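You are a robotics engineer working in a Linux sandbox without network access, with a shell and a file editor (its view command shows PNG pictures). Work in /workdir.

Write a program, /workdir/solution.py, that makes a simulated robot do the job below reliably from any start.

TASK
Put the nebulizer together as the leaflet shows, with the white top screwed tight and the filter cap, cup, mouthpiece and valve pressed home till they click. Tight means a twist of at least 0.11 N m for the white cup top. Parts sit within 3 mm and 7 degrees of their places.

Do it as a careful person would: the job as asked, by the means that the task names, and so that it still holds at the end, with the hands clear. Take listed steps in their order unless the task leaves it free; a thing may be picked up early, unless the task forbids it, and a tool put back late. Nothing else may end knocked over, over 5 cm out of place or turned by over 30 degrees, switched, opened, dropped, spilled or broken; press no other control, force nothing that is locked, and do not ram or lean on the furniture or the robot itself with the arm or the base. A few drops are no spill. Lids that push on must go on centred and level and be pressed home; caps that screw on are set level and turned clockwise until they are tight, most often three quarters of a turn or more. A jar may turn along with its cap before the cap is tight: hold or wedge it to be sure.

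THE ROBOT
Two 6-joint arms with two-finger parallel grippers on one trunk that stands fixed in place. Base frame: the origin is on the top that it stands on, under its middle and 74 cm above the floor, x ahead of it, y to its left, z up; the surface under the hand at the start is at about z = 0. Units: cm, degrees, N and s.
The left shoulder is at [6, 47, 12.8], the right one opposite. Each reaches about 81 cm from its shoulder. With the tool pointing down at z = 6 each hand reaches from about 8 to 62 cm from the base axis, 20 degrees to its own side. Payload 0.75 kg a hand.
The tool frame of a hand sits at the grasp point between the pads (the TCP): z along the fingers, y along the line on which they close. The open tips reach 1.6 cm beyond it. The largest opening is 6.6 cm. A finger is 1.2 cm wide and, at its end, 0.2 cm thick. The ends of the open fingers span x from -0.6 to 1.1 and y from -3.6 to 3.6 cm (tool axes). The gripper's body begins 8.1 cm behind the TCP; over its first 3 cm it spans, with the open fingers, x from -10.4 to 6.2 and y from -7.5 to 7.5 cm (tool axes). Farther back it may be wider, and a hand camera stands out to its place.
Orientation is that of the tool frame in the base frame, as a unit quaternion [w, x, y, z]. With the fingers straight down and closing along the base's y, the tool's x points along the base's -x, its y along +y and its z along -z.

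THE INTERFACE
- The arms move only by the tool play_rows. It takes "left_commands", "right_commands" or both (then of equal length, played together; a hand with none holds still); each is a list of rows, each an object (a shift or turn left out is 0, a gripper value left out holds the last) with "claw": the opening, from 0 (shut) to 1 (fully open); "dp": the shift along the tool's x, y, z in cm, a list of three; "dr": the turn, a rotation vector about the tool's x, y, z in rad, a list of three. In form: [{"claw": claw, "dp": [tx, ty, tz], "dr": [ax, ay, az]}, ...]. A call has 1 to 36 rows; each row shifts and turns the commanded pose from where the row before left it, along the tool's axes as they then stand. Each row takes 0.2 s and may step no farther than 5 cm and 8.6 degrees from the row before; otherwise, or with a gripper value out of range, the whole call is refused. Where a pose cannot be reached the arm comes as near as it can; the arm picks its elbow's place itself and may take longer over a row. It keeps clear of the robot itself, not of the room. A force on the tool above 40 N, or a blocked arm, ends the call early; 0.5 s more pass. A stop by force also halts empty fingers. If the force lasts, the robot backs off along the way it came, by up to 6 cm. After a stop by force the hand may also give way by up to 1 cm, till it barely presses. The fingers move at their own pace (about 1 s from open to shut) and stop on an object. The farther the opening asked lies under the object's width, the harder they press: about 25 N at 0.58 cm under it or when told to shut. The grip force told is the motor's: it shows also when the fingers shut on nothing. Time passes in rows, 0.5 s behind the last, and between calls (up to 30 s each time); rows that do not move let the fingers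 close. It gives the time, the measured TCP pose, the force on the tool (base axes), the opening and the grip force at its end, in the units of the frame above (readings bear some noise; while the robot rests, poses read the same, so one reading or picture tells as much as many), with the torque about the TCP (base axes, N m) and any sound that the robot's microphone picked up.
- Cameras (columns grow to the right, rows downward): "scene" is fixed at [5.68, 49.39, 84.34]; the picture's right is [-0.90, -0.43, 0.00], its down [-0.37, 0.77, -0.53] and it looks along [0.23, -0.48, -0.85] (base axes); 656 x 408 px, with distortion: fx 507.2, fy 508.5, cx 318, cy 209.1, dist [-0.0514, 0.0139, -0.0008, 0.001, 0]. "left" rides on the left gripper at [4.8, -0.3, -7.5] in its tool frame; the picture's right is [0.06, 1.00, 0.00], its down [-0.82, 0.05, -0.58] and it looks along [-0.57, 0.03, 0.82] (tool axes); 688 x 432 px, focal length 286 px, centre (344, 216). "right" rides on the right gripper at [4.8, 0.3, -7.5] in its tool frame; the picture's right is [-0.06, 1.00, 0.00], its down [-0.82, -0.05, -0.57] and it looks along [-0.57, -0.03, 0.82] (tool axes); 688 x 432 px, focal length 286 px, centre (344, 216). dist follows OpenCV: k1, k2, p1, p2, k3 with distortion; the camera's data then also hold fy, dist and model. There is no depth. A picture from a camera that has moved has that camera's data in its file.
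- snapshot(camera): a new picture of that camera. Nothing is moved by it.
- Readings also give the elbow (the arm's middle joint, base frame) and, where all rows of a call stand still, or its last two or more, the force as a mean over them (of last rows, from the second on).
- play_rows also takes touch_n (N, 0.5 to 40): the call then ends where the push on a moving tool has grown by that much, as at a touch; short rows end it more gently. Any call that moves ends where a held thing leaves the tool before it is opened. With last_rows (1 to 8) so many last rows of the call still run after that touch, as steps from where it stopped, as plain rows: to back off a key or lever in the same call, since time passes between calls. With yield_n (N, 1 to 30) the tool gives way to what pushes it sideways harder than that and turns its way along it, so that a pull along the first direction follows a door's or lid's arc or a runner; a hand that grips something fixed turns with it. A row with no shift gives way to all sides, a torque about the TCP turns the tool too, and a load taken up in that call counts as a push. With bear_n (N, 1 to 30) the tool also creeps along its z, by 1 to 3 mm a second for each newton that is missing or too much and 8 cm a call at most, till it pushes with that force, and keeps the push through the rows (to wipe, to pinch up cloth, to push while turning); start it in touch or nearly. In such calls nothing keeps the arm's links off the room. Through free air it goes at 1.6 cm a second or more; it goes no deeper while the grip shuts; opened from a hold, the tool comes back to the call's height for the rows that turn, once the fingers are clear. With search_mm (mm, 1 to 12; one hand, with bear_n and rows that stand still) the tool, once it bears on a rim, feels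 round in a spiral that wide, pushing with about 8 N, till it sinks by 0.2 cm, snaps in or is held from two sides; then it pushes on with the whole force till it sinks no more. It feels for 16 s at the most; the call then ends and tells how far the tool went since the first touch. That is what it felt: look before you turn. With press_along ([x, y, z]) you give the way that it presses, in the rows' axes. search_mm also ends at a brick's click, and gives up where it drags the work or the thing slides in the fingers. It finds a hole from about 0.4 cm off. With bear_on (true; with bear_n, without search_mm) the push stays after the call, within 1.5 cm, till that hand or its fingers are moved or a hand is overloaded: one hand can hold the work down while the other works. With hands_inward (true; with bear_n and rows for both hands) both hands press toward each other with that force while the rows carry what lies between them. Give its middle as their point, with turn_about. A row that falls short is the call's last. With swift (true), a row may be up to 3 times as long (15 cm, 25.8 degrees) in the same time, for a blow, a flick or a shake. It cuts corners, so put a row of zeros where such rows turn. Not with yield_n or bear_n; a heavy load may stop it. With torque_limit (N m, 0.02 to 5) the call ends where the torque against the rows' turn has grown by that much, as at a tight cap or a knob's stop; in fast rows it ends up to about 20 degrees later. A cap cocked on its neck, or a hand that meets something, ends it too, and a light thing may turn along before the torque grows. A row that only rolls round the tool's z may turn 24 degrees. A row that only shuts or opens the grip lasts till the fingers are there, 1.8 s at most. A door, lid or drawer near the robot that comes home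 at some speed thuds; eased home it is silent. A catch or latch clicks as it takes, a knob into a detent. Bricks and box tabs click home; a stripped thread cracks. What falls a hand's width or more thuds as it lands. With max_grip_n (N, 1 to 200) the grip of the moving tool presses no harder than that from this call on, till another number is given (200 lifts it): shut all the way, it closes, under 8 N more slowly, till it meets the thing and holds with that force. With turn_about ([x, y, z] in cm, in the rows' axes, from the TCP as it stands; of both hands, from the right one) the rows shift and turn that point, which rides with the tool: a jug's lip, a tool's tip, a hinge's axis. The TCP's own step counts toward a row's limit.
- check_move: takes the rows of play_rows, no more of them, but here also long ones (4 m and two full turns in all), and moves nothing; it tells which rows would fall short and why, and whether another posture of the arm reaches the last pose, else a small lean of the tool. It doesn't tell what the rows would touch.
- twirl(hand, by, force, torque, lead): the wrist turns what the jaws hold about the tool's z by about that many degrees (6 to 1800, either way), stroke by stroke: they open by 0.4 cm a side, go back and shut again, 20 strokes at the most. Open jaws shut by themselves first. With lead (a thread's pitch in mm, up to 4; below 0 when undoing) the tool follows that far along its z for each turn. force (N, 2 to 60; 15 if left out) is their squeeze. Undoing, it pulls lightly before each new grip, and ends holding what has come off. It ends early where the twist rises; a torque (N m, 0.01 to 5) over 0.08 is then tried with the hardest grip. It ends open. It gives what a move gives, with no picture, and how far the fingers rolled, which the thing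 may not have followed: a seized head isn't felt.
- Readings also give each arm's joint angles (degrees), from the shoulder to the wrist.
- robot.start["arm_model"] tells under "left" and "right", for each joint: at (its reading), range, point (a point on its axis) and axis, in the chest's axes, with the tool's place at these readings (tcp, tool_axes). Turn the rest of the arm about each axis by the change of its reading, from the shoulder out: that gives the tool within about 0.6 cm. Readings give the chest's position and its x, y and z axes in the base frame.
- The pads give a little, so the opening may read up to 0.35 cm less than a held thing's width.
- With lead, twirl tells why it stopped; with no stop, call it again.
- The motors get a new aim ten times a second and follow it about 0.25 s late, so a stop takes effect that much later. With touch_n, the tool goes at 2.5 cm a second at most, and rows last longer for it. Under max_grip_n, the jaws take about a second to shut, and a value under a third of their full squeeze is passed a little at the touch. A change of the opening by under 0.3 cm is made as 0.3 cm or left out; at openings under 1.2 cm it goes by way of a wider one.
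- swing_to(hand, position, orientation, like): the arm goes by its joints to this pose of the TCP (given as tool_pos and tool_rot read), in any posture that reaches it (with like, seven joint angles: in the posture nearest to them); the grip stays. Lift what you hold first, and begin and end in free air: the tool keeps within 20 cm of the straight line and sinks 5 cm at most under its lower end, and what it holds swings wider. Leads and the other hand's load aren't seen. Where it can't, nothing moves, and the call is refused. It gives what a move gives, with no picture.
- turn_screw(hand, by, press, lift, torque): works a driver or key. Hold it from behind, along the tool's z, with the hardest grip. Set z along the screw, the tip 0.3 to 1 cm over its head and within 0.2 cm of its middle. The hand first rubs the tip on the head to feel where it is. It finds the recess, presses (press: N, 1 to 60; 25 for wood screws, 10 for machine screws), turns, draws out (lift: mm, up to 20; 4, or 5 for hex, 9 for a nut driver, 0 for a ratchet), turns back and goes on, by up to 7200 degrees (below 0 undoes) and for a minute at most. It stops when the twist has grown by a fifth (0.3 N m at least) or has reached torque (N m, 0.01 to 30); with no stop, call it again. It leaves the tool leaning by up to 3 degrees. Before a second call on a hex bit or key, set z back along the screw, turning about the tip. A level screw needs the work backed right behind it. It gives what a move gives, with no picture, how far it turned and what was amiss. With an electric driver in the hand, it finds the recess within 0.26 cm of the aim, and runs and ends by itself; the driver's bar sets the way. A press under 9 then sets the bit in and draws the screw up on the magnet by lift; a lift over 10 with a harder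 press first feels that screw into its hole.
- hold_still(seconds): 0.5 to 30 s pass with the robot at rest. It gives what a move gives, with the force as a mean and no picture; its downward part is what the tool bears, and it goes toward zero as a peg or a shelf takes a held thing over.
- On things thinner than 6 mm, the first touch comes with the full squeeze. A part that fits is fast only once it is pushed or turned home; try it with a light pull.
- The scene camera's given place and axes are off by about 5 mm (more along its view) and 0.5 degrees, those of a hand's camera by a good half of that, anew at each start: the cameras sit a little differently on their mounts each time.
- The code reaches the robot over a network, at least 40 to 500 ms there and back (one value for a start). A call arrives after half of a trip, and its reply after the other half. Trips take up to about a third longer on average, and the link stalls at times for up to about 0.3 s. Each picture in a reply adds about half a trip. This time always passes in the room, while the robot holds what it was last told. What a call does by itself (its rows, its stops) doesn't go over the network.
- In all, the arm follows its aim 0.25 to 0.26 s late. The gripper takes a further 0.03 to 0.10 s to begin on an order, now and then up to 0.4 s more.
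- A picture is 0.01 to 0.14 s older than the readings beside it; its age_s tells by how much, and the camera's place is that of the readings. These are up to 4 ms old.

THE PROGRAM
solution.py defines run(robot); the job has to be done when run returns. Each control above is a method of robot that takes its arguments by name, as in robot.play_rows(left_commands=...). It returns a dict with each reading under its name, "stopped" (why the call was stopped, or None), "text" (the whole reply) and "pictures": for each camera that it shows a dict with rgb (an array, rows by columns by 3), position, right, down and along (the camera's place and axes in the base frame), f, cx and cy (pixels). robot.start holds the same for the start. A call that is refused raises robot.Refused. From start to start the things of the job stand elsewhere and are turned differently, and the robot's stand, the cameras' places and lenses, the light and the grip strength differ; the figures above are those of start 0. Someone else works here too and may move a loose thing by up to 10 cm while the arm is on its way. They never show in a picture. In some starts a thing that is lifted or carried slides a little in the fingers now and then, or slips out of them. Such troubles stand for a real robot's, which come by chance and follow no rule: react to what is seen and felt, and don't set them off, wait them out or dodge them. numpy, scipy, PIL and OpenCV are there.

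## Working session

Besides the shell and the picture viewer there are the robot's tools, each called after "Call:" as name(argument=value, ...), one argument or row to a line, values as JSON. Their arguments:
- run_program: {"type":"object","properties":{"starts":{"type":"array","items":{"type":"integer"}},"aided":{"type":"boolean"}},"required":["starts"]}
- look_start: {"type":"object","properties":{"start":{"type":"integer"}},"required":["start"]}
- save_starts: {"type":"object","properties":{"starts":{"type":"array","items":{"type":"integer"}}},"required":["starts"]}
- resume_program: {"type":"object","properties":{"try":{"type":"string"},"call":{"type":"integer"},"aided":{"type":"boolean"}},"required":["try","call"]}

Start 0 reads:
clock: 0.0
left_tool_pos: [29.81, 19.21, 26.86]
left_tool_rot: [-0.004, -0.001, 1.0, 0.005]
left_force: [0.3, -1.3, 1.1]
left_torque: [0.01, 0.03, -0.05]
left_width: 6.61
left_gripper_force: 0.1
left_joint angles: [49.4, 2.4, 0.0, 79.4, 0.0, 99.0, 49.4]
left_elbow: [10.69, 41.51, 42.49]
right_tool_pos: [33.72, -10.86, 24.64]
right_tool_rot: [-0.004, -0.001, 1.0, -0.006]
right_force: [-0.3, -0.9, -1.3]
right_torque: [0.06, -0.02, 0.01]
right_width: 6.61
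right_gripper_force: 0.0
right_joint angles: [52.5, 21.3, 0.0, 57.1, -0.1, 102.5, 52.4]
right_elbow: [16.0, -33.91, 38.6]
chest position: [-0.0, -0.0, 12.79]
chest axes: [[1.0, 0.0004, 0.0], [-0.0004, 1.0, 0.0], [0.0, 0.0, 1.0]]
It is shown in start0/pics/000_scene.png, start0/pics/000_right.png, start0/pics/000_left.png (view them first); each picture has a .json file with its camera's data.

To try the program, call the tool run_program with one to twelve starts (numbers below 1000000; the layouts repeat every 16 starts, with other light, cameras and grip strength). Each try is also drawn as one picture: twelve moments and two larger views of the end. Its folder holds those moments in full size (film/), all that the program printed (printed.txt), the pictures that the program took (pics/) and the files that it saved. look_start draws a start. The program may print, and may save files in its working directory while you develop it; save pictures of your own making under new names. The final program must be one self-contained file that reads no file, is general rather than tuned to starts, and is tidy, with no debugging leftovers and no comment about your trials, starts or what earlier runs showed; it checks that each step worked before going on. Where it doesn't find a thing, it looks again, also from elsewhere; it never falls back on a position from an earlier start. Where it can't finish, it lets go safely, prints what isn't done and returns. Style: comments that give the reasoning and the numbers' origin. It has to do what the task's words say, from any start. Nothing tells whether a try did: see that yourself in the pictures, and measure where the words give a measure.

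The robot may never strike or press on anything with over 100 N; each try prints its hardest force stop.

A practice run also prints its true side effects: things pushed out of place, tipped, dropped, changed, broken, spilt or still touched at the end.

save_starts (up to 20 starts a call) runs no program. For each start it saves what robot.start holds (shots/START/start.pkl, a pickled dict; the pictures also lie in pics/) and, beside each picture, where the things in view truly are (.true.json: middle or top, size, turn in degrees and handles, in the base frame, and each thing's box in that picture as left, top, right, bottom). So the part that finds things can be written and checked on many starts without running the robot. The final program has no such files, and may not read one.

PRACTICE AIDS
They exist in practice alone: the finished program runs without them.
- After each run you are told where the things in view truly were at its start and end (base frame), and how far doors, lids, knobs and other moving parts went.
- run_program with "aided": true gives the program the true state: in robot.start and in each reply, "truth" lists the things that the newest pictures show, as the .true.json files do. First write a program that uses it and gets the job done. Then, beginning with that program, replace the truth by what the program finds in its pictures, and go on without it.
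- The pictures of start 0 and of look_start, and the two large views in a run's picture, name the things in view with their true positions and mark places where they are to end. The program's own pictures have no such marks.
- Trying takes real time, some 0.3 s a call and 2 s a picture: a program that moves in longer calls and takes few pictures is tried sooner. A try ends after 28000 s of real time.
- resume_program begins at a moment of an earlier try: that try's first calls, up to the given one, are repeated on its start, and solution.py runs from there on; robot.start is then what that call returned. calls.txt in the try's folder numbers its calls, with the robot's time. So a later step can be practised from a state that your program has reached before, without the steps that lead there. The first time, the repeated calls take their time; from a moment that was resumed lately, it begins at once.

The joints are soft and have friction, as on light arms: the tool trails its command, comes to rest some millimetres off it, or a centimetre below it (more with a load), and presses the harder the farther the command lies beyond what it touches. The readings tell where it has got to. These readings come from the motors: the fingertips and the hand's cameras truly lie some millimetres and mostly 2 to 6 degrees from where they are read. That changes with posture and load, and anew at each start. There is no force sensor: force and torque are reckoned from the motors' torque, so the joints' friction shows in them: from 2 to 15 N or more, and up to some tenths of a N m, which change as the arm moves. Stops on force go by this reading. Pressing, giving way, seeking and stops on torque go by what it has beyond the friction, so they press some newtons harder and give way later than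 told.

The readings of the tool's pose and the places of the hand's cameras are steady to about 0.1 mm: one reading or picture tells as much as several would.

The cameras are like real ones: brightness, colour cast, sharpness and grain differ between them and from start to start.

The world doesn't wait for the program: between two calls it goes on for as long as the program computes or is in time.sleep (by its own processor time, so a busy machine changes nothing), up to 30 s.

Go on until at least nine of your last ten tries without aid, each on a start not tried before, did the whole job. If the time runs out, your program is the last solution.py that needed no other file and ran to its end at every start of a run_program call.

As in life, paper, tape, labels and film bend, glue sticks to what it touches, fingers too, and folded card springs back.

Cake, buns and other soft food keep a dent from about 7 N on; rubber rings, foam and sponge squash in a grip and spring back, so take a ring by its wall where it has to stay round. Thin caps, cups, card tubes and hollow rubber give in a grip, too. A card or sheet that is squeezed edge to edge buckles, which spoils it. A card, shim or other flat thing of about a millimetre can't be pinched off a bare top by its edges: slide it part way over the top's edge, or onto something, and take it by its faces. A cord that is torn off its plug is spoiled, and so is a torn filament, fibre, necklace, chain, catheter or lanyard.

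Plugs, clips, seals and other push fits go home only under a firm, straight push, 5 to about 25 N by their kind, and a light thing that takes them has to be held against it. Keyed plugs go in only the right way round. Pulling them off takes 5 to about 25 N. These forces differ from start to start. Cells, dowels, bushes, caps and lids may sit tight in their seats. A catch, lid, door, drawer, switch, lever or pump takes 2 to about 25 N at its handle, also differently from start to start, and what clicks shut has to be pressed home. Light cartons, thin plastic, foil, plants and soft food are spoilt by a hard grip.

```bash
cd /workdir && ls -laR . | head -50 && cat start0/pics/*.json; nproc; python3 -c "import cv2, numpy, scipy; print(cv2.__version__, numpy.__version__, scipy.__version__)"; python3 --version
```

```text
.:
total 16
drwxr-xr-x  4 agent agent 4096 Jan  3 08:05 .
drwxr-xr-x 22 root  root  4096 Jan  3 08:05 ..
drwxr-xr-x  2 agent agent 4096 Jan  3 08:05 pics
drwxr-xr-x  3 agent agent 4096 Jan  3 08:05 start0

./pics:
total 8
drwxr-xr-x 2 agent agent 4096 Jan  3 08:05 .
drwxr-xr-x 4 agent agent 4096 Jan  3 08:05 ..

./start0:
total 12
drwxr-xr-x 3 agent agent 4096 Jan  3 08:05 .
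drwxr-xr-x 4 agent agent 4096 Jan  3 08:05 ..
drwxr-xr-x 2 agent agent 4096 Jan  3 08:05 pics

./start0/pics:
total 1100
drwxr-xr-x 2 agent agent   4096 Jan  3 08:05 .
drwxr-xr-x 3 agent agent   4096 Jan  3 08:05 ..
-rw-r--r-- 1 agent agent    194 Jan  1  1970 000_left.json
-rw-r--r-- 1 agent agent 396282 Jan  1  1970 000_left.png
-rw-r--r-- 1 agent agent    198 Jan  1  1970 000_right.json
-rw-r--r-- 1 agent agent 330199 Jan  1  1970 000_right.png
-rw-r--r-- 1 agent agent    273 Jan  1  1970 000_scene.json
-rw-r--r-- 1 agent agent 376279 Jan  1  1970 000_scene.png
{"position": [25.15, 18.86, 34.39], "right": [-0.0611, 0.9981, 0.011], "down": [0.8216, 0.0441, 0.5682], "along": [0.5666, 0.0438, -0.8228], "f": 285.6, "cx": 344.0, "cy": 216.0, "age_s": 0.044}{"position": [28.98, -10.55, 32.23], "right": [0.0574, 0.9983, -0.0132], "down": [0.8214, -0.0397, 0.5689], "along": [0.5674, -0.0436, -0.8223], "f": 285.6, "cx": 344.0, "cy": 216.0, "age_s": 0.046}{"position": [5.68, 49.39, 84.34], "right": [-0.9025, -0.4306, 0.0], "down": [-0.3657, 0.7665, -0.5279], "along": [0.2273, -0.4765, -0.8493], "f": 507.2, "cx": 318.0, "cy": 209.1, "fy": 508.5, "dist": [-0.0514, 0.0139, -0.0008, 0.001, 0], "model": "radial", "age_s": 0.024}2
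4.12.0 2.3.5 1.16.1
Python 3.13.15
```

View /workdir/start0/pics/000_scene.png

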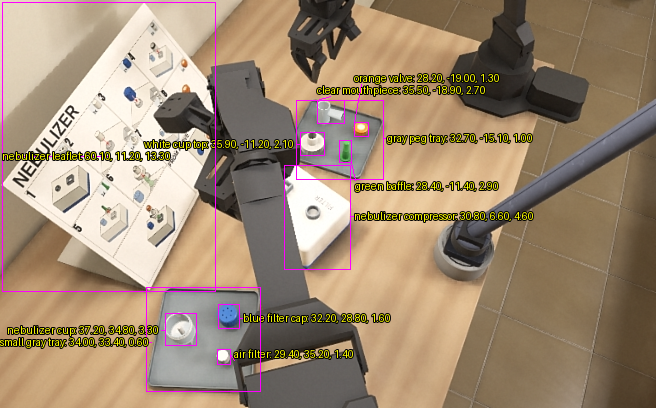

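View /workdir/start0/pics/000_right.png

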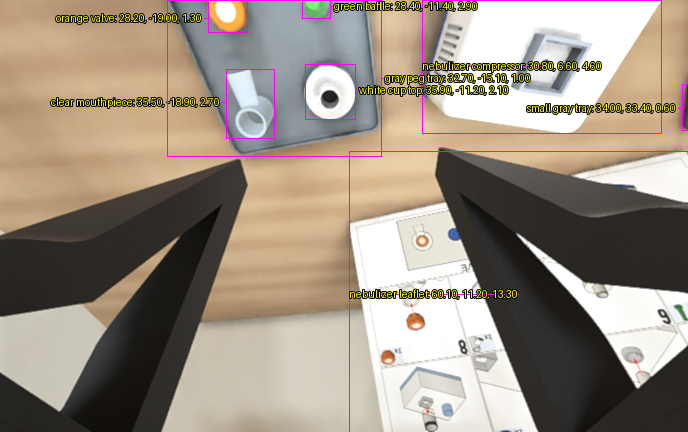

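View /workdir/start0/pics/000_left.png

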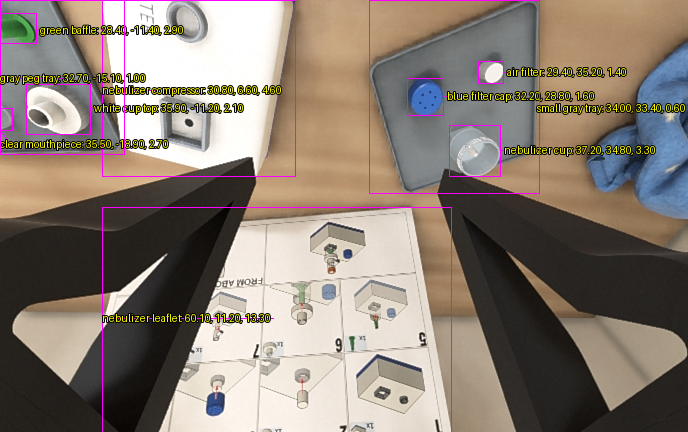

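Call:
save_starts(
  starts=[0,1,2,3,4,5,6,7,8,9,10,11,12,13,14,15],
)

```text
shots/0: start.pkl, pics/000_scene.true.json, pics/000_right.true.json, pics/000_left.true.json
shots/1: start.pkl, pics/000_scene.true.json, pics/000_right.true.json, pics/000_left.true.json
shots/2: start.pkl, pics/000_scene.true.json, pics/000_right.true.json, pics/000_left.true.json
shots/3: start.pkl, pics/000_scene.true.json, pics/000_right.true.json, pics/000_left.true.json
shots/4: start.pkl, pics/000_scene.true.json, pics/000_right.true.json, pics/000_left.true.json
shots/5: start.pkl, pics/000_scene.true.json, pics/000_right.true.json, pics/000_left.true.json
shots/6: start.pkl, pics/000_scene.true.json, pics/000_right.true.json, pics/000_left.true.json
shots/7: start.pkl, pics/000_scene.true.json, pics/000_right.true.json, pics/000_left.true.json
shots/8: start.pkl, pics/000_scene.true.json, pics/000_right.true.json, pics/000_left.true.json
shots/9: start.pkl, pics/000_scene.true.json, pics/000_right.true.json, pics/000_left.true.json
shots/10: start.pkl, pics/000_scene.true.json, pics/000_right.true.json, pics/000_left.true.json
shots/11: start.pkl, pics/000_scene.true.json, pics/000_right.true.json, pics/000_left.true.json
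shots/12: start.pkl, pics/000_scene.true.json, pics/000_right.true.json, pics/000_left.true.json
shots/13: start.pkl, pics/000_scene.true.json, pics/000_right.true.json, pics/000_left.true.json
shots/14: start.pkl, pics/000_scene.true.json, pics/000_right.true.json, pics/000_left.true.json
shots/15: start.pkl, pics/000_scene.true.json, pics/000_right.true.json, pics/000_left.true.json
```

```bash
cd /workdir && ls shots/0/pics; cat shots/0/pics/000_scene.true.json; echo; python3 -c "
import pickle
s=pickle.load(open('shots/0/start.pkl','rb'))
for k,v in s.items():
    if k=='pictures':
        for c,p in v.items(): print(c,{a:(b if a!='rgb' else b.shape) for a,b in p.items()})
    else: print(k,':',v)
"
```

```text
000_left.json
000_left.png
000_left.true.json
000_right.json
000_right.png
000_right.true.json
000_scene.json
000_scene.png
000_scene.true.json
{"time_s": 0.0, "things": [{"name": "nebulizer compressor", "centre": [30.8, 6.6, 4.6], "size": [17.0, 13.0, 9.1], "yaw": -15.0, "tilt": 0, "foot_top_z": [0.0, 9.1], "box": [284, 165, 350, 269]}, {"name": "air filter", "centre": [29.4, 35.2, 1.4], "size": [1.8, 1.8, 2.0], "yaw": -66.0, "tilt": 0, "foot_top_z": [0.4, 2.4], "box": [217, 349, 230, 364]}, {"name": "green baffle", "centre": [28.4, -11.4, 2.9], "size": [2.4, 2.4, 5.0], "yaw": -86.0, "tilt": 0, "foot_top_z": [0.4, 5.4], "box": [339, 140, 351, 162]}, {"name": "blue filter cap", "centre": [32.2, 28.8, 1.6], "size": [3.3, 3.3, 2.4], "yaw": -66.0, "tilt": 0, "foot_top_z": [0.4, 2.9], "box": [218, 304, 239, 328]}, {"name": "nebulizer cup", "centre": [37.2, 34.8, 3.3], "size": [4.2, 4.2, 5.8], "yaw": -66.0, "tilt": 0, "foot_top_z": [0.4, 6.2], "box": [165, 313, 196, 345]}, {"name": "white cup top", "centre": [35.9, -11.2, 2.1], "size": [5.0, 5.0, 3.4], "yaw": -86.0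, "tilt": 0, "foot_top_z": [0.4, 3.8], "box": [300, 132, 324, 155]}, {"name": "clear mouthpiece", "centre": [35.5, -18.9, 2.7], "size": [2.8, 5.7, 4.5], "yaw": -86.0, "tilt": 0, "foot_top_z": [0.4, 4.9], "box": [317, 100, 344, 123]}, {"name": "orange valve", "centre": [28.2, -19.0, 1.3], "size": [3.0, 3.0, 1.8], "yaw": -86.0, "tilt": 0, "foot_top_z": [0.4, 2.3], "box": [354, 122, 368, 136]}, {"name": "gray peg tray", "centre": [32.7, -15.1, 1.0], "size": [17.0, 17.0, 2.0], "yaw": -86.0, "tilt": 0, "foot_top_z": [0.0, 2.0], "box": [296, 100, 383, 179]}, {"name": "small gray tray", "centre": [34.0, 33.4, 0.6], "size": [17.0, 17.0, 1.1], "yaw": -66.0, "tilt": 0, "foot_top_z": [0.0, 1.1], "box": [146, 287, 260, 391]}, {"name": "nebulizer leaflet", "centre": [60.1, 11.2, 13.3], "size": [42.0, 19.3, 26.5], "yaw": -82.0, "tilt": 0, "foot_top_z": [0.0, 26.5], "box": [2, 2, 215, 291]}]}
stopped : None
text : clock: 0.0
left_tool_pos: [29.81, 19.21, 26.86]
left_tool_rot: [-0.004, -0.001, 1.0, 0.005]
left_force: [0.3, -1.3, 1.1]
left_torque: [0.01, 0.03, -0.05]
left_width: 6.61
left_gripper_force: 0.1
left_joint angles: [49.4, 2.4, 0.0, 79.4, 0.0, 99.0, 49.4]
left_elbow: [10.69, 41.51, 42.49]
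right_tool_pos: [33.72, -10.86, 24.64]
right_tool_rot: [-0.004, -0.001, 1.0, -0.006]
right_force: [-0.3, -0.9, -1.3]
right_torque: [0.06, -0.02, 0.01]
right_width: 6.61
right_gripper_force: 0.0
right_joint angles: [52.5, 21.3, 0.0, 57.1, -0.1, 102.5, 52.4]
right_elbow: [16.0, -33.91, 38.6]
chest position: [-0.0, -0.0, 12.79]
chest axes: [[1.0, 0.0004, 0.0], [-0.0004, 1.0, 0.0], [0.0, 0.0, 1.0]]
clock : 0.0
left_tool_pos : [29.81, 19.21, 26.86]
left_tool_rot : [-0.004, -0.001, 1.0, 0.005]
left_force : [0.3, -1.3, 1.1]
left_torque : [0.01, 0.03, -0.05]
left_width : 6.61
left_gripper_force : 0.1
left_joint angles : [49.4, 2.4, 0.0, 79.4, 0.0, 99.0, 49.4]
left_elbow : [10.69, 41.51, 42.49]
right_tool_pos : [33.72, -10.86, 24.64]
right_tool_rot : [-0.004, -0.001, 1.0, -0.006]
right_force : [-0.3, -0.9, -1.3]
right_torque : [0.06, -0.02, 0.01]
right_width : 6.61
right_gripper_force : 0.0
right_joint angles : [52.5, 21.3, 0.0, 57.1, -0.1, 102.5, 52.4]
right_elbow : [16.0, -33.91, 38.6]
chest position : [-0.0, -0.0, 12.79]
chest axes : [[1.0, 0.0004, 0.0], [-0.0004, 1.0, 0.0], [0.0, 0.0, 1.0]]
scene {'position': array([ 5.68, 49.39, 84.34]), 'right': array([-0.9025, -0.4306,  0.    ]), 'down': array([-0.3657,  0.7665, -0.5279]), 'along': array([ 0.2273, -0.4765, -0.8493]), 'f': 507.2, 'cx': 318.0, 'cy': 209.1, 'fy': 508.5, 'dist': array([-0.0514,  0.0139, -0.0008,  0.001 ,  0.    ]), 'model': 'radial', 'age_s': 0.024, 'rgb': (408, 656, 3)}
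right {'position': array([ 28.98, -10.55,  32.23]), 'right': array([ 0.0574,  0.9983, -0.0132]), 'down': array([ 0.8214, -0.0397,  0.5689]), 'along': array([ 0.5674, -0.0436, -0.8223]), 'f': 285.6, 'cx': 344.0, 'cy': 216.0, 'age_s': 0.046, 'rgb': (432, 688, 3)}
left {'position': array([25.15, 18.86, 34.39]), 'right': array([-0.0611,  0.9981,  0.011 ]), 'down': array([0.8216, 0.0441, 0.5682]), 'along': array([ 0.5666,  0.0438, -0.8228]), 'f': 285.6, 'cx': 344.0, 'cy': 216.0, 'age_s': 0.044, 'rgb': (432, 688, 3)}
arm_model : {'left': {'at': [49.38, 2.36, 0.0, 79.37, -0.01, 99.04, 49.4], 'range': [[-175.0, 175.0], [-104.0, 70.0], [0.0, 0.0], [2.0, 178.0], [-175.0, 175.0], [-105.0, 126.0], [-175.0, 175.0]], 'point': [[6.0, 47.0, -4.8], [6.0, 47.0, 0.0], [6.0, 47.0, 0.0], [10.68, 41.54, 29.73], [23.56, 26.52, 32.61], [30.01, 19.01, 34.05], [29.92, 19.12, 23.57]], 'axis': [[0.0, 0.0, -1.0], [0.7591, 0.651, 0.0], [0.0, 0.0, 0.0], [0.7591, 0.651, 0.0], [-0.6443, 0.7512, -0.1438], [0.759, 0.651, 0.0001], [0.0087, -0.0103, 0.9999]], 'slides': [False, False, False, False, False, False, False], 'tcp': [29.84, 19.22, 14.07], 'tool_axes': [[-1.0, -0.0011, 0.0079], [-0.001, 0.9999, 0.0103], [-0.0079, 0.0103, -0.9999]]}, 'right': {'at': [52.54, 21.34, 0.0, 57.06, -0.08, 102.48, 52.36], 'range': [[-175.0, 175.0], [-104.0, 70.0], [0.0, 0.0], [2.0, 178.0], [-175.0, 175.0], [-105.0, 126.0], [-175.0, 175.0]], 'point': [[6.0, -47.0, -4.8], [6.0, -47.0, 0.0], [6.0, -47.0, 0.0], [16.01, -33.93, 25.78], [27.93, -18.38, 29.8], [33.89, -10.61, 31.82], [33.8, -10.74, 21.34]], 'axis': [[0.0, 0.0, 1.0], [-0.7937, 0.6083, 0.0], [0.0, 0.0, 0.0], [-0.7937, 0.6083, 0.0], [0.5958, 0.7775, 0.2012], [-0.7936, 0.6085, -0.0013], [-0.0082, -0.0128, -0.9999]], 'slides': [False, False, False, False, False, False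, False], 'tcp': [33.73, -10.86, 11.84], 'tool_axes': [[-1.0, -0.0019, 0.0074], [-0.002, 0.9999, -0.0128], [-0.0074, -0.0128, -0.9999]]}}
```

```bash
cd /workdir && python3 -c "
from PIL import Image
for name,rng in (('a',range(0,8)),('b',range(8,16))):
    W=Image.new('RGB',(656*3,408*3))
    for i,s in enumerate(rng):
        W.paste(Image.open(f'shots/{s}/pics/000_scene.png'),((i%3)*656,(i//3)*408))
    W.save(f'/tmp/sc_{name}.png')
"
```

```text
(no output)
```

View /tmp/sc_a.png

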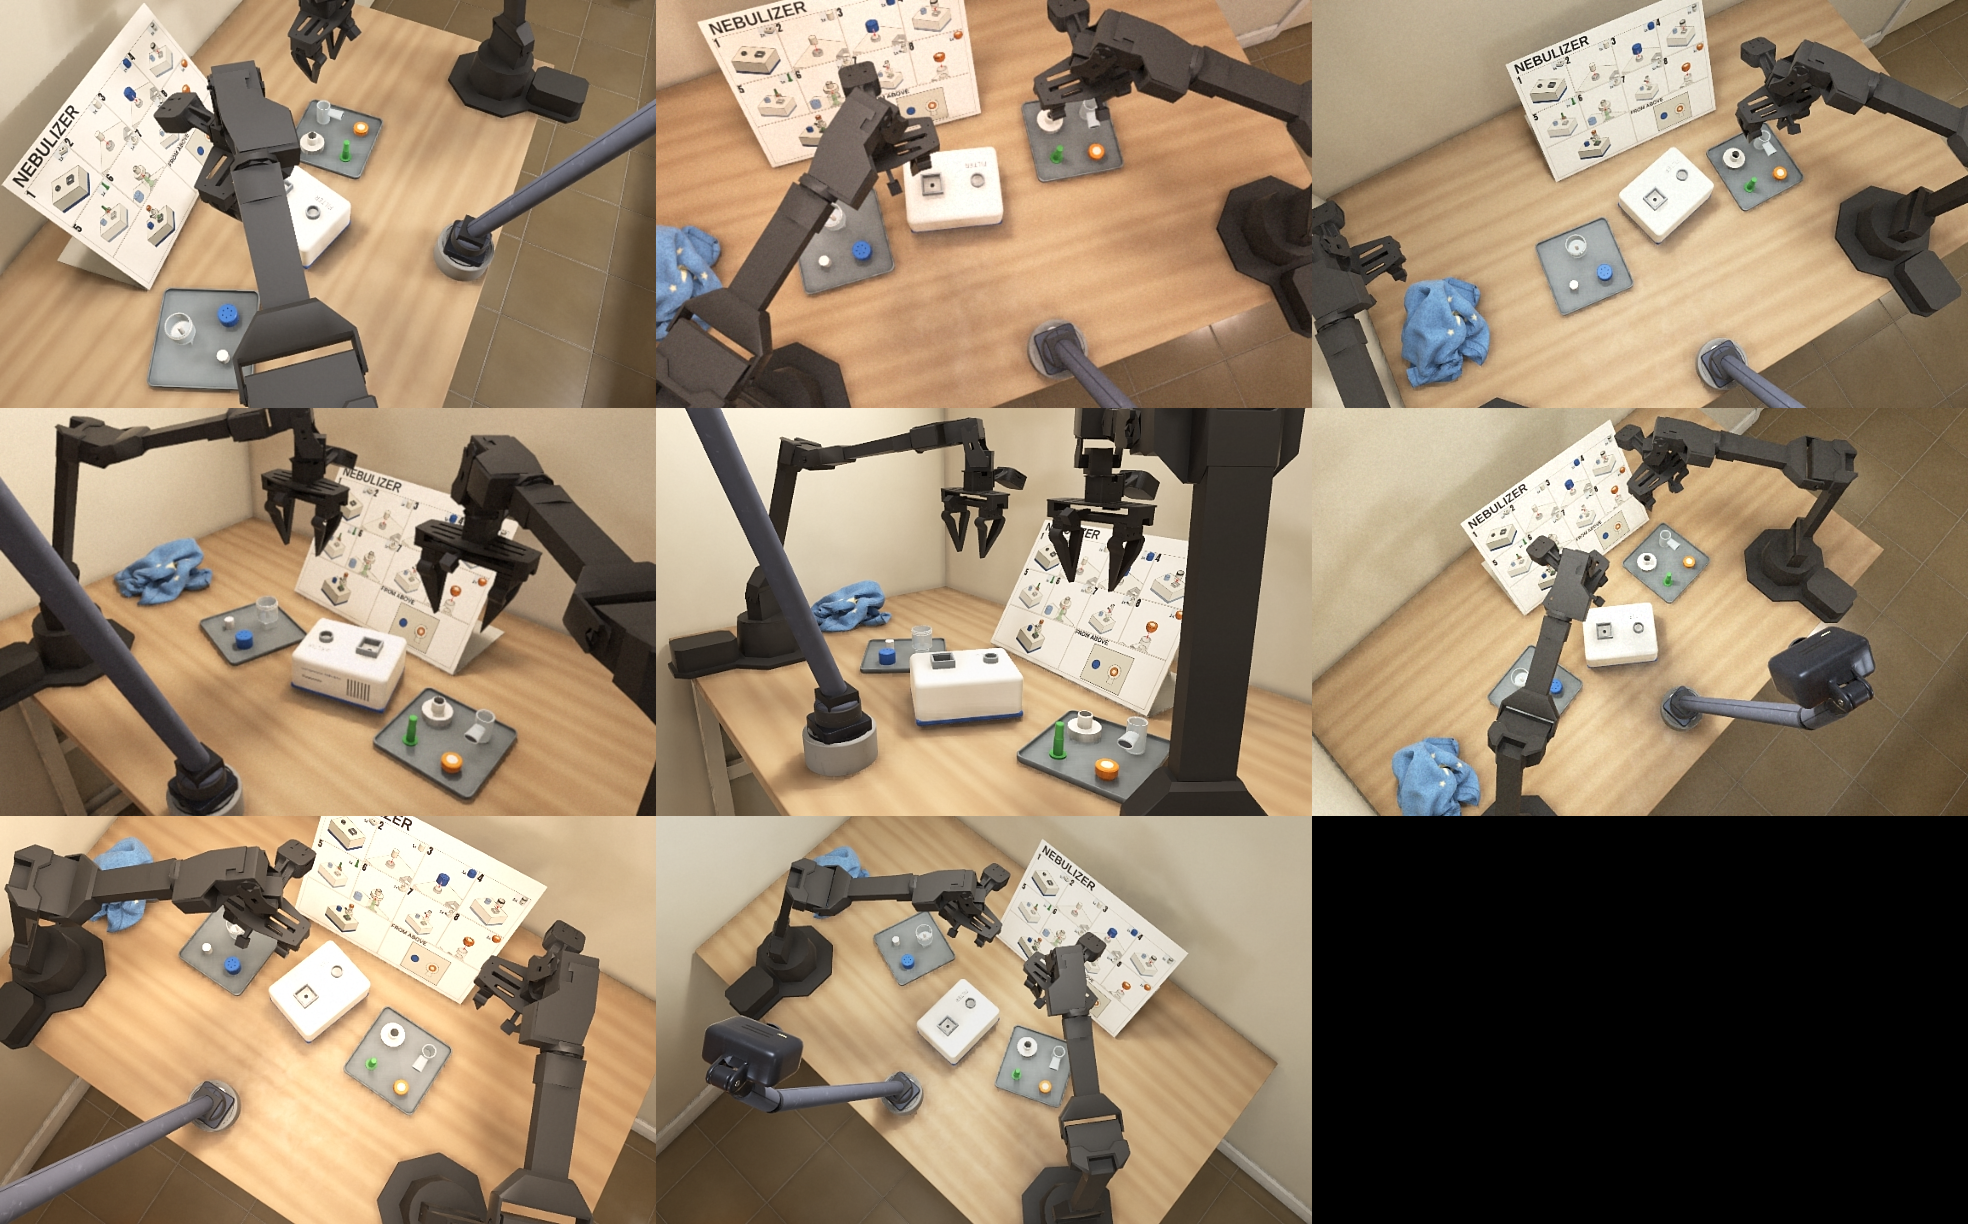

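View /tmp/sc_b.png

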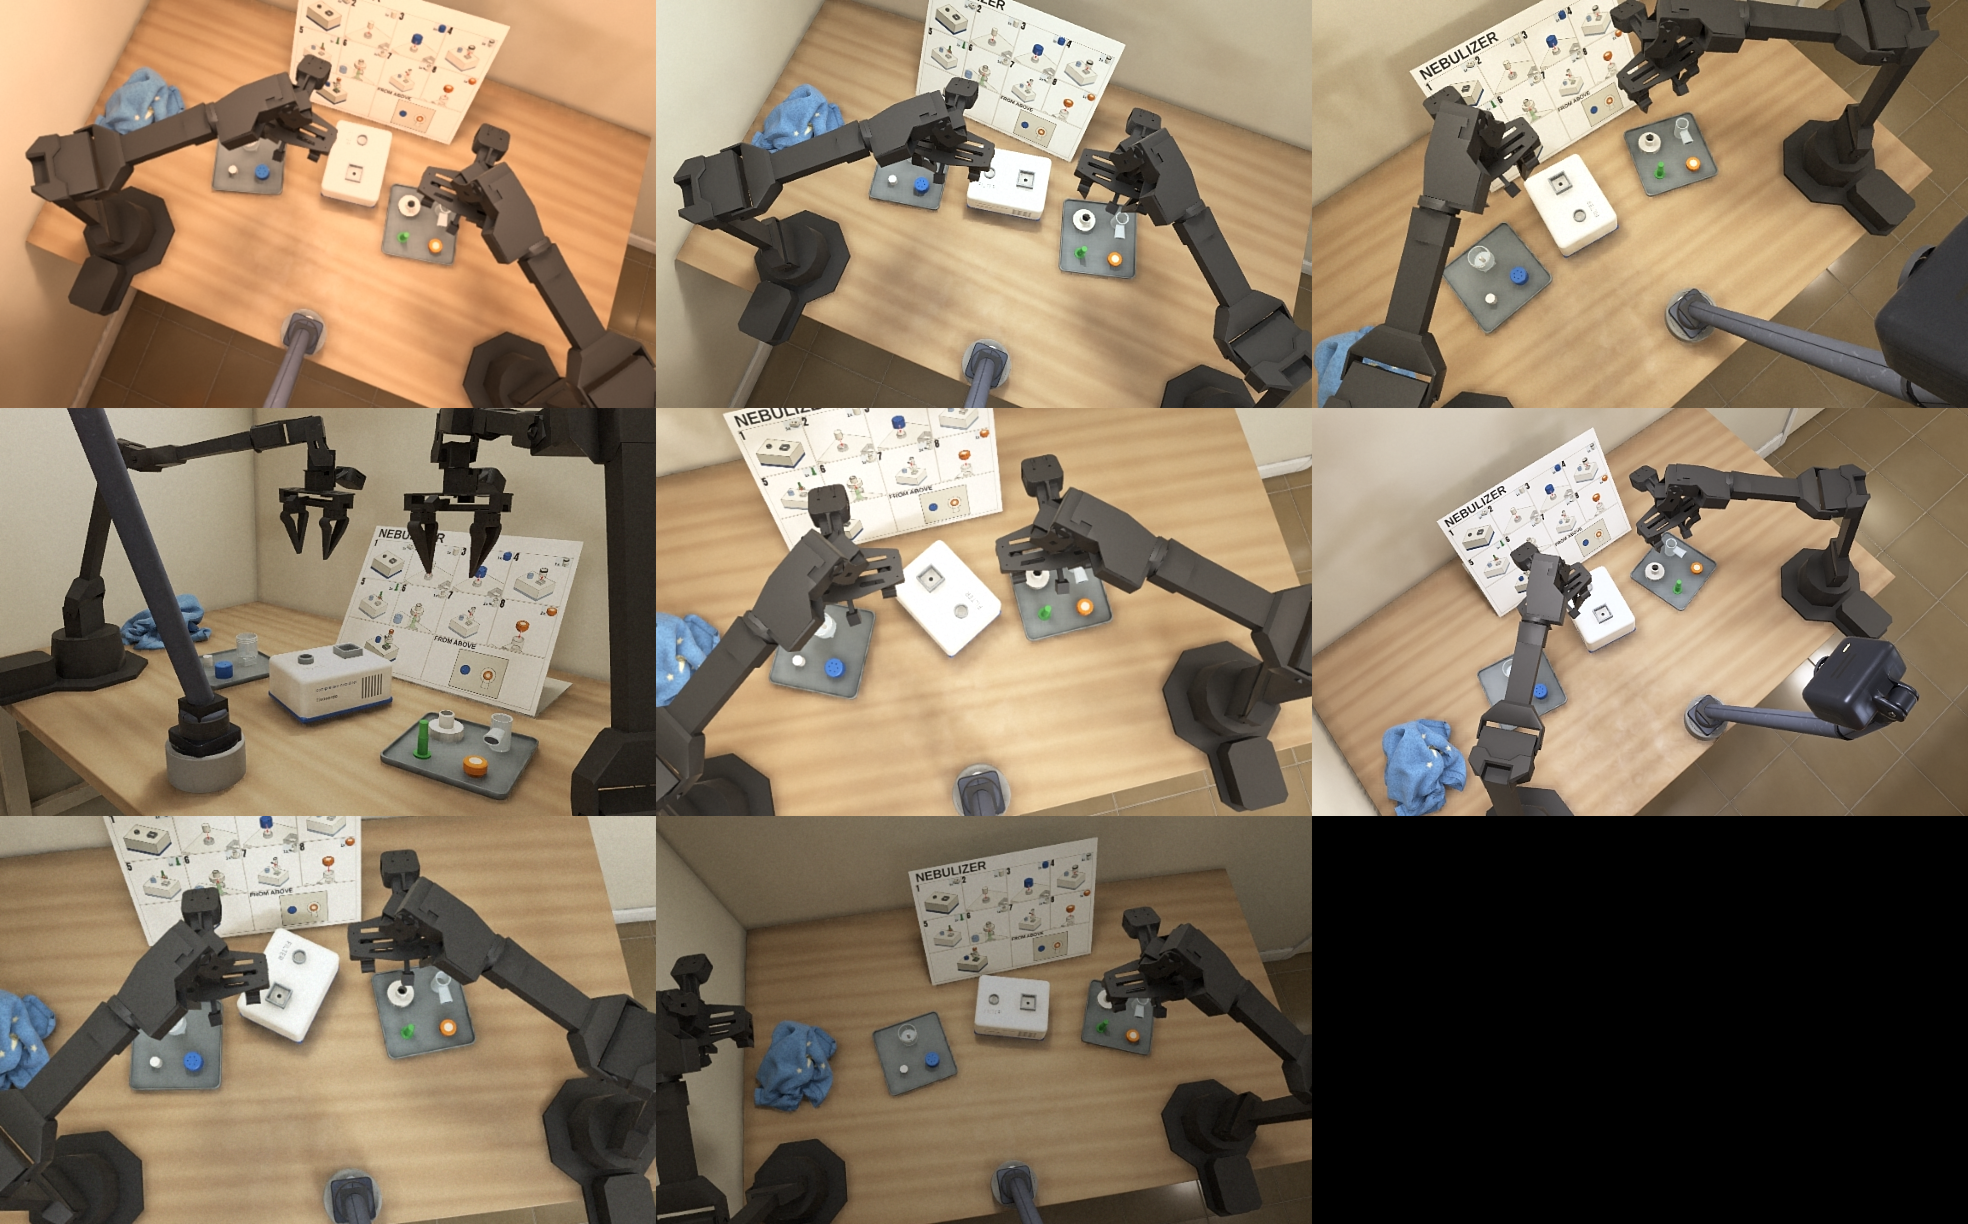

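```bash
cd /workdir && python3 -c "
import json,pickle
for s in range(16):
    T={}
    for c in ('scene','left','right'):
        for t in json.load(open(f'shots/{s}/pics/000_{c}.true.json'))['things']: T[t['name']]=t
    st=pickle.load(open(f'shots/{s}/start.pkl','rb'))
    print(s, st['left_tool_pos'],st['right_tool_pos'],st['pictures']['scene']['position'],st['pictures']['scene']['f'],st['pictures']['left']['f'],st['pictures']['right']['f'], st['pictures']['left']['rgb'].shape, st['chest position'])
    for n,t in T.items(): print('   ',n,t['centre'],t['size'],t['yaw'],t['tilt'],t['foot_top_z'],{k:v for k,v in t.items() if k not in ('name','centre','size','yaw','tilt','foot_top_z','box')})
"
```

```text
0 [29.81, 19.21, 26.86] [33.72, -10.86, 24.64] [ 5.68 49.39 84.34] 507.2 285.6 285.6 (432, 688, 3) [-0.0, -0.0, 12.79]
    nebulizer compressor [30.8, 6.6, 4.6] [17.0, 13.0, 9.1] -15.0 0 [0.0, 9.1] {}
    air filter [29.4, 35.2, 1.4] [1.8, 1.8, 2.0] -66.0 0 [0.4, 2.4] {}
    green baffle [28.4, -11.4, 2.9] [2.4, 2.4, 5.0] -86.0 0 [0.4, 5.4] {}
    blue filter cap [32.2, 28.8, 1.6] [3.3, 3.3, 2.4] -66.0 0 [0.4, 2.9] {}
    nebulizer cup [37.2, 34.8, 3.3] [4.2, 4.2, 5.8] -66.0 0 [0.4, 6.2] {}
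    white cup top [35.9, -11.2, 2.1] [5.0, 5.0, 3.4] -86.0 0 [0.4, 3.8] {}
    clear mouthpiece [35.5, -18.9, 2.7] [2.8, 5.7, 4.5] -86.0 0 [0.4, 4.9] {}
    orange valve [28.2, -19.0, 1.3] [3.0, 3.0, 1.8] -86.0 0 [0.4, 2.3] {}
    gray peg tray [32.7, -15.1, 1.0] [17.0, 17.0, 2.0] -86.0 0 [0.0, 2.0] {}
    small gray tray [34.0, 33.4, 0.6] [17.0, 17.0, 1.1] -66.0 0 [0.0, 1.1] {}
    nebulizer leaflet [60.1, 11.2, 13.3] [42.0, 19.3, 26.5] -82.0 0 [0.0, 26.5] {}
1 [31.09, 17.07, 24.75] [32.67, -13.52, 24.76] [ 3.21 14.37 98.54] 536.7 285.6 285.6 (432, 688, 3) [0.01, 0.0, 12.81]
    nebulizer compressor [32.7, 7.8, 4.6] [17.0, 13.0, 9.1] 77.0 0 [0.0, 9.1] {}
    air filter [28.2, 34.0, 1.4] [1.8, 1.8, 2.0] -93.0 0 [0.4, 2.4] {}
    green baffle [33.4, -13.4, 2.9] [2.4, 2.4, 5.0] -98.0 0 [0.4, 5.4] {}
    blue filter cap [27.9, 27.0, 1.6] [3.3, 3.3, 2.4] -93.0 0 [0.4, 2.9] {}
    nebulizer cup [35.0, 30.1, 3.3] [4.2, 4.2, 5.8] -93.0 0 [0.4, 6.2] {}
    white cup top [40.7, -14.8, 2.1] [5.0, 5.0, 3.4] -98.0 0 [0.4, 3.8] {}
    clear mouthpiece [38.7, -22.3, 2.7] [2.8, 5.7, 4.5] -98.0 0 [0.4, 4.9] {}
    orange valve [31.6, -20.7, 1.3] [3.0, 3.0, 1.8] -98.0 0 [0.4, 2.3] {}
    gray peg tray [36.7, -18.0, 1.0] [17.0, 17.0, 2.0] -98.0 0 [0.0, 2.0] {}
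    small gray tray [31.5, 30.3, 0.6] [17.0, 17.0, 1.1] -93.0 0 [0.0, 1.1] {}
    nebulizer leaflet [57.9, 17.6, 13.3] [42.0, 19.3, 26.5] -94.0 0 [0.0, 26.5] {}
2 [39.58, 46.96, 24.59] [33.08, -25.76, 24.87] [  7.44  17.91 107.29] 503.1 285.6 285.6 (432, 688, 3) [-0.01, -0.01, 12.79]
    nebulizer compressor [36.2, -7.9, 4.6] [17.0, 13.0, 9.1] 104.0 0 [0.0, 9.1] {}
    air filter [28.7, 18.7, 1.4] [1.8, 1.8, 2.0] -96.0 0 [0.4, 2.4] {}
    green baffle [29.5, -26.5, 2.9] [2.4, 2.4, 5.0] -91.0 0 [0.4, 5.4] {}
    blue filter cap [27.9, 11.7, 1.6] [3.3, 3.3, 2.4] -96.0 0 [0.4, 2.9] {}
    nebulizer cup [35.3, 14.5, 3.3] [4.2, 4.2, 5.8] -96.0 0 [0.4, 6.2] {}
    white cup top [37.0, -26.9, 2.1] [5.0, 5.0, 3.4] -91.0 0 [0.4, 3.8] {}
    clear mouthpiece [36.0, -34.5, 2.7] [2.8, 5.7, 4.5] -91.0 0 [0.4, 4.9] {}
    orange valve [28.7, -34.0, 1.3] [3.0, 3.0, 1.8] -91.0 0 [0.4, 2.3] {}Traceback (most recent call last):
  File "<string>", line 9, in <module>
    for n,t in T.items(): print('   ',n,t['centre'],t['size'],t['yaw'],t['tilt'],t['foot_top_z'],{k:v for k,v in t.items() if k not in ('name','centre','size','yaw','tilt','foot_top_z','box')})
                                                    ~^^^^^^^^
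KeyError: 'size'
```

```bash
cd /workdir && python3 -c "
import json,pickle,numpy as np
for s in range(16):
    T={}
    for c in ('scene','left','right'):
        for t in json.load(open(f'shots/{s}/pics/000_{c}.true.json'))['things']: T[t['name']]=t
    st=pickle.load(open(f'shots/{s}/start.pkl','rb'))
    print(s, st['left_tool_pos'],st['right_tool_pos'],st['pictures']['scene']['position'],st['pictures']['scene']['f'],st['pictures']['left']['f'],st['pictures']['right']['f'])
    def rel(a,b):
        y=np.radians(T[b]['yaw']); d=np.array(T[a]['centre'][:2])-T[b]['centre'][:2]
        return np.round([d[0]*np.cos(y)+d[1]*np.sin(y),-d[0]*np.sin(y)+d[1]*np.cos(y)],1).tolist(), T[a]['yaw']-T[b]['yaw']
    print('   ',[(n.split()[-1],T[n]['centre'][:2],T[n]['yaw']) for n in ('nebulizer compressor','gray peg tray','small gray tray','nebulizer leaflet')])
    print('   ',[rel(n,'small gray tray') for n in ('air filter','blue filter cap','nebulizer cup') if n in T],[rel(n,'gray peg tray') for n in ('green baffle','white cup top','clear mouthpiece','orange valve') if n in T])
    print('   ',[t for t in T.values() if 'size' not in t], set(str(t['size']) for t in T.values() if 'size' in t)-{'[17.0, 13.0, 9.1]','[1.8, 1.8, 2.0]','[2.4, 2.4, 5.0]','[3.3, 3.3, 2.4]','[4.2, 4.2, 5.8]','[5.0, 5.0, 3.4]','[2.8, 5.7, 4.5]','[3.0, 3.0, 1.8]','[17.0, 17.0, 2.0]','[17.0, 17.0, 1.1]','[42.0, 19.3, 26.5]'})
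"
```

```text
0 [29.81, 19.21, 26.86] [33.72, -10.86, 24.64] [ 5.68 49.39 84.34] 507.2 285.6 285.6
    [('compressor', [30.8, 6.6], -15.0), ('tray', [32.7, -15.1], -86.0), ('tray', [34.0, 33.4], -66.0), ('leaflet', [60.1, 11.2], -82.0)]
    [([-3.5, -3.5], 0.0), ([3.5, -3.5], 0.0), ([0.0, 3.5], 0.0)] [([-4.0, -4.0], 0.0), ([-3.7, 3.5], 0.0), ([4.0, 2.5], 0.0), ([3.6, -4.8], 0.0)]
    [] set()
1 [31.09, 17.07, 24.75] [32.67, -13.52, 24.76] [ 3.21 14.37 98.54] 536.7 285.6 285.6
    [('compressor', [32.7, 7.8], 77.0), ('tray', [36.7, -18.0], -98.0), ('tray', [31.5, 30.3], -93.0), ('leaflet', [57.9, 17.6], -94.0)]
    [([-3.5, -3.5], 0.0), ([3.5, -3.4], 0.0), ([0.0, 3.5], 0.0)] [([-4.1, -3.9], 0.0), ([-3.7, 3.5], 0.0), ([4.0, 2.6], 0.0), ([3.4, -4.7], 0.0)]
    [] set()
2 [39.58, 46.96, 24.59] [33.08, -25.76, 24.87] [  7.44  17.91 107.29] 503.1 285.6 285.6
    [('compressor', [36.2, -7.9], 104.0), ('tray', [33.4, -30.5], -91.0), ('tray', [31.8, 14.8], -96.0), ('leaflet', [60.7, -9.9], -92.0)]
    [([-3.6, -3.5], 0.0), ([3.5, -3.6], 0.0), ([-0.1, 3.5], 0.0)] [([-3.9, -4.0], 0.0), ([-3.7, 3.5], 0.0), ([4.0, 2.7], 0.0), ([3.6, -4.6], 0.0)]
    [{'name': 'blue pajama top', 'centre': [33.7, 46.9, 3.0], 'corners': [[24.0, 42.1, 0.1], [39.0, 37.2, 0.9], [43.7, 48.0, 6.1], [26.2, 57.3, 0.2]], 'top_z': 10.0, 'own_corners': [[36.2, 47.9, 1.2], [33.9, 48.7, 0.1], [27.5, 55.5, 0.1], [36.7, 37.0, 1.6]], 'lies_open': 0.22, 'neck': [28.7, 44.9, 0.2]}] set()
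3 [33.35, 12.08, 24.7] [31.07, -16.97, 24.77] [-24.21 -40.76  61.1 ] 530.5 285.6 285.6
    [('compressor', [34.4, 2.5], -73.0), ('tray', [32.9, -18.0], -90.0), ('tray', [33.3, 26.4], -107.0), ('leaflet', [58.4, 9.2], -94.0)]
    [([-3.5, -3.5], 0.0), ([3.5, -3.5], 0.0), ([-0.0, 3.4], 0.0)] [([-4.0, -4.1], 0.0), ([-3.7, 3.4], 0.0), ([4.0, 2.5], 0.0), ([3.5, -4.7], 0.0)]
    [] set()
4 [33.22, 12.42, 24.68] [30.79, -17.55, 24.79] [-25.53 -60.46  39.67] 514.7 285.6 285.6
    [('compressor', [22.8, 1.3], 152.0), ('tray', [28.2, -22.2], -77.0), ('tray', [26.8, 26.2], -124.0), ('leaflet', [53.9, -0.5], -94.0)]
    [([-3.5, -3.4], 0.0), ([3.5, -3.6], 0.0), ([0.0, 3.5], 0.0)] [([-4.0, -4.0], 0.0), ([-3.7, 3.5], 0.0), ([4.0, 2.6], 0.0), ([3.5, -4.7], 0.0)]
    [] set()
5 [28.85, 3.19, 24.66] [33.12, -25.61, 27.26] [ -7.13  25.15 127.76] 536.7 285.6 285.6
    [('compressor', [22.7, -2.4], 50.0), ('tray', [28.8, -25.9], -88.0), ('tray', [28.3, 21.0], -82.0), ('leaflet', [52.1, -11.9], -95.0)]
    [([-3.4, -3.6], 0.0), ([3.5, -3.5], 0.0), ([0.1, 3.4], 0.0)] [([-4.0, -4.1], 0.0), ([-3.8, 3.4], 0.0), ([4.0, 2.6], 0.0), ([3.4, -4.7], 0.0)]
    [] set()
6 [28.82, 3.83, 24.6] [37.48, -35.42, 24.86] [  5.52 -20.56  95.85] 463.2 285.6 285.6
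    [('compressor', [30.9, -5.4], 162.0), ('tray', [28.0, -26.4], -93.0), ('tray', [30.2, 17.3], -92.0), ('leaflet', [54.9, -10.8], -89.0)]
    [([-3.5, -3.5], 0.0), ([3.5, -3.6], 0.0), ([0.1, 3.4], 0.0)] [([-4.0, -4.0], 0.0), ([-3.7, 3.5], 0.0), ([4.0, 2.6], 0.0), ([3.6, -4.7], 0.0)]
    [] set()
7 [34.12, 9.72, 24.68] [32.1, -15.07, 28.02] [ -6.72 -29.39 130.54] 536.7 285.6 285.6
    [('compressor', [22.3, 2.0], 179.0), ('tray', [27.7, -19.4], -67.0), ('tray', [30.5, 25.9], -109.0), ('leaflet', [56.7, -8.6], -92.0)]
    [([-3.5, -3.5], 0.0), ([3.5, -3.4], 0.0), ([-0.0, 3.5], 0.0)] [([-4.0, -4.1], 0.0), ([-3.6, 3.5], 0.0), ([4.0, 2.5], 0.0), ([3.5, -4.8], 0.0)]
    [] set()
8 [32.59, 14.04, 24.74] [31.06, -16.99, 24.73] [9.430e+00 6.000e-02 9.588e+01] 413.7 285.6 285.6
    [('compressor', [39.6, 2.4], -173.0), ('tray', [32.5, -16.9], -80.0), ('tray', [32.8, 26.9], -73.0), ('leaflet', [62.2, 4.3], -87.0)]
    [([-3.6, -3.5], 0.0), ([3.4, -3.6], 0.0), ([-0.1, 3.5], 0.0)] [([-4.0, -4.0], 0.0), ([-3.7, 3.5], 0.0), ([3.9, 2.7], 0.0), ([3.5, -4.7], 0.0)]
    [] set()
9 [30.12, 18.76, 24.74] [34.33, -8.97, 24.55] [ 3.34  2.35 99.25] 449.1 285.6 285.6
    [('compressor', [38.3, 9.2], -80.0), ('tray', [34.5, -14.1], -76.0), ('tray', [34.1, 32.1], -80.0), ('leaflet', [61.1, 17.7], -95.0)]
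    [([-3.5, -3.5], 0.0), ([3.6, -3.5], 0.0), ([0.0, 3.6], 0.0)] [([-4.0, -4.1], 0.0), ([-3.8, 3.5], 0.0), ([4.0, 2.6], 0.0), ([3.5, -4.7], 0.0)]
    [] set()
10 [32.02, 15.19, 28.62] [31.2, -16.82, 24.73] [-2.21 15.96 92.66] 459.5 285.6 285.6
    [('compressor', [32.4, 4.8], -8.0), ('tray', [29.9, -20.3], -110.0), ('tray', [30.8, 25.4], -87.0), ('leaflet', [55.3, -5.2], -93.0)]
    [([-3.6, -3.5], 0.0), ([3.4, -3.5], 0.0), ([-0.0, 3.5], 0.0)] [([-4.0, -4.0], 0.0), ([-3.7, 3.5], 0.0), ([4.0, 2.6], 0.0), ([3.6, -4.6], 0.0)]
    [] set()
11 [33.13, 12.69, 24.67] [32.41, -14.24, 24.73] [-35.31 -53.02  36.92] 535.6 285.6 285.6
    [('compressor', [27.5, 3.4], -18.0), ('tray', [26.5, -21.7], -82.0), ('tray', [26.2, 28.1], -101.0), ('leaflet', [53.2, -3.7], -89.0)]
    [([-3.5, -3.5], 0.0), ([3.5, -3.5], 0.0), ([0.0, 3.5], 0.0)] [([-4.0, -4.0], 0.0), ([-3.7, 3.6], 0.0), ([4.0, 2.6], 0.0), ([3.5, -4.6], 0.0)]
    [] set()
12 [33.42, 11.73, 24.72] [31.18, -16.95, 24.7] [11.2  -1.21 97.73] 523.1 285.6 285.6
    [('compressor', [35.0, -1.2], 30.0), ('tray', [32.9, -22.8], -89.0), ('tray', [31.8, 23.2], -114.0), ('leaflet', [60.2, 5.1], -89.0)]
    [([-3.5, -3.5], 0.0), ([3.5, -3.5], 0.0), ([-0.0, 3.5], 0.0)] [([-4.0, -4.0], 0.0), ([-3.6, 3.5], 0.0), ([4.0, 2.5], 0.0), ([3.5, -4.8], 0.0)]
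    [] set()
13 [33.07, 12.8, 24.66] [32.17, -14.86, 24.8] [ -6.65  29.93 126.77] 536.7 285.6 285.6
    [('compressor', [37.0, 2.5], 168.0), ('tray', [33.7, -20.5], -77.0), ('tray', [34.1, 28.3], -102.0), ('leaflet', [60.9, 0.6], -93.0)]
    [([-3.6, -3.4], 0.0), ([3.5, -3.4], 0.0), ([-0.0, 3.6], 0.0)] [([-4.0, -4.0], 0.0), ([-3.7, 3.5], 0.0), ([4.0, 2.6], 0.0), ([3.4, -4.7], 0.0)]
    [] set()
14 [31.44, 16.47, 24.82] [34.14, -9.64, 24.6] [ 9.47  5.08 99.08] 536.7 285.6 285.6
    [('compressor', [38.9, 7.0], 148.0), ('tray', [32.6, -17.8], -85.0), ('tray', [30.8, 29.2], -95.0), ('leaflet', [60.9, 12.8], -89.0)]
    [([-3.5, -3.5], 0.0), ([3.5, -3.5], 0.0), ([-0.0, 3.5], 0.0)] [([-4.1, -4.0], 0.0), ([-3.7, 3.5], 0.0), ([3.9, 2.6], 0.0), ([3.4, -4.7], 0.0)]
    [] set()
15 [29.98, 47.03, 32.55] [26.73, -23.34, 33.84] [  1.89   7.83 107.61] 460.3 285.6 285.6
    [('compressor', [40.0, -6.3], -104.0), ('tray', [35.0, -32.8], -111.0), ('tray', [33.3, 18.4], -78.0), ('leaflet', [61.2, -8.2], -86.0)]
    [([-3.6, -3.4], 0.0), ([3.4, -3.6], 0.0), ([0.0, 3.5], 0.0)] [([-4.0, -4.0], 0.0), ([-3.6, 3.5], 0.0), ([4.1, 2.5], 0.0), ([3.5, -4.7], 0.0)]
    [{'name': 'blue pajama top', 'centre': [33.7, 46.9, 3.0], 'corners': [[24.0, 42.1, 0.1], [39.0, 37.3, 0.9], [43.7, 48.0, 6.1], [26.1, 57.3, 0.2]], 'top_z': 10.0, 'own_corners': [[36.2, 47.9, 1.2], [33.9, 48.7, 0.1], [27.5, 55.5, 0.1], [36.7, 37.0, 1.6]], 'lies_open': 0.22, 'neck': [28.6, 44.9, 0.2]}] set()
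```

Call:
look_start(
  start=3,
)

```text
clock: 0.0
left_tool_pos: [33.35, 12.08, 24.7]
left_tool_rot: [-0.004, -0.001, 1.0, 0.005]
left_force: [0.1, -0.2, -0.3]
left_torque: [-0.01, 0.01, 0.01]
left_width: 6.6
left_gripper_force: 0.1
left_joint angles: [51.9, 18.3, 0.0, 61.6, 0.0, 100.9, 52.0]
left_elbow: [15.3, 35.09, 39.42]
right_tool_pos: [31.07, -16.97, 24.77]
right_tool_rot: [-0.004, -0.001, 1.0, -0.005]
right_force: [-0.3, 0.3, 1.1]
right_torque: [-0.02, 0.01, 0.0]
right_width: 6.6
right_gripper_force: 0.1
right_joint angles: [50.1, 6.8, 0.0, 77.7, 0.0, 96.3, 50.0]
right_elbow: [12.1, -39.7, 41.9]
chest position: [0.01, 0.01, 12.81]
chest axes: [[1.0, 0.0004, 0.0], [-0.0004, 1.0, 0.0], [0.0, 0.0, 1.0]]
pictures: runs/002_start3/pics/000_scene.png, runs/002_start3/pics/000_right.png, runs/002_start3/pics/000_left.png
```

```bash
cd /workdir && python3 -c "
from PIL import Image
W=Image.new('RGB',(1800,1200))
W.paste(Image.open('shots/11/pics/000_scene.png').crop((180,200,560,400)).resize((1140,600),Image.LANCZOS),(0,0))
W.paste(Image.open('shots/4/pics/000_scene.png').crop((180,200,560,400)).resize((1140,600),Image.LANCZOS),(0,600))
W.paste(Image.open('shots/2/pics/000_scene.png').crop((190,0,410,190)).resize((660,570),Image.LANCZOS),(1140,0))
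W.paste(Image.open('shots/3/pics/000_scene.png').crop((280,190,520,400)).resize((660,578),Image.LANCZOS),(1140,600))
W.save('/tmp/a.png')"
```

```text
(no output)
```

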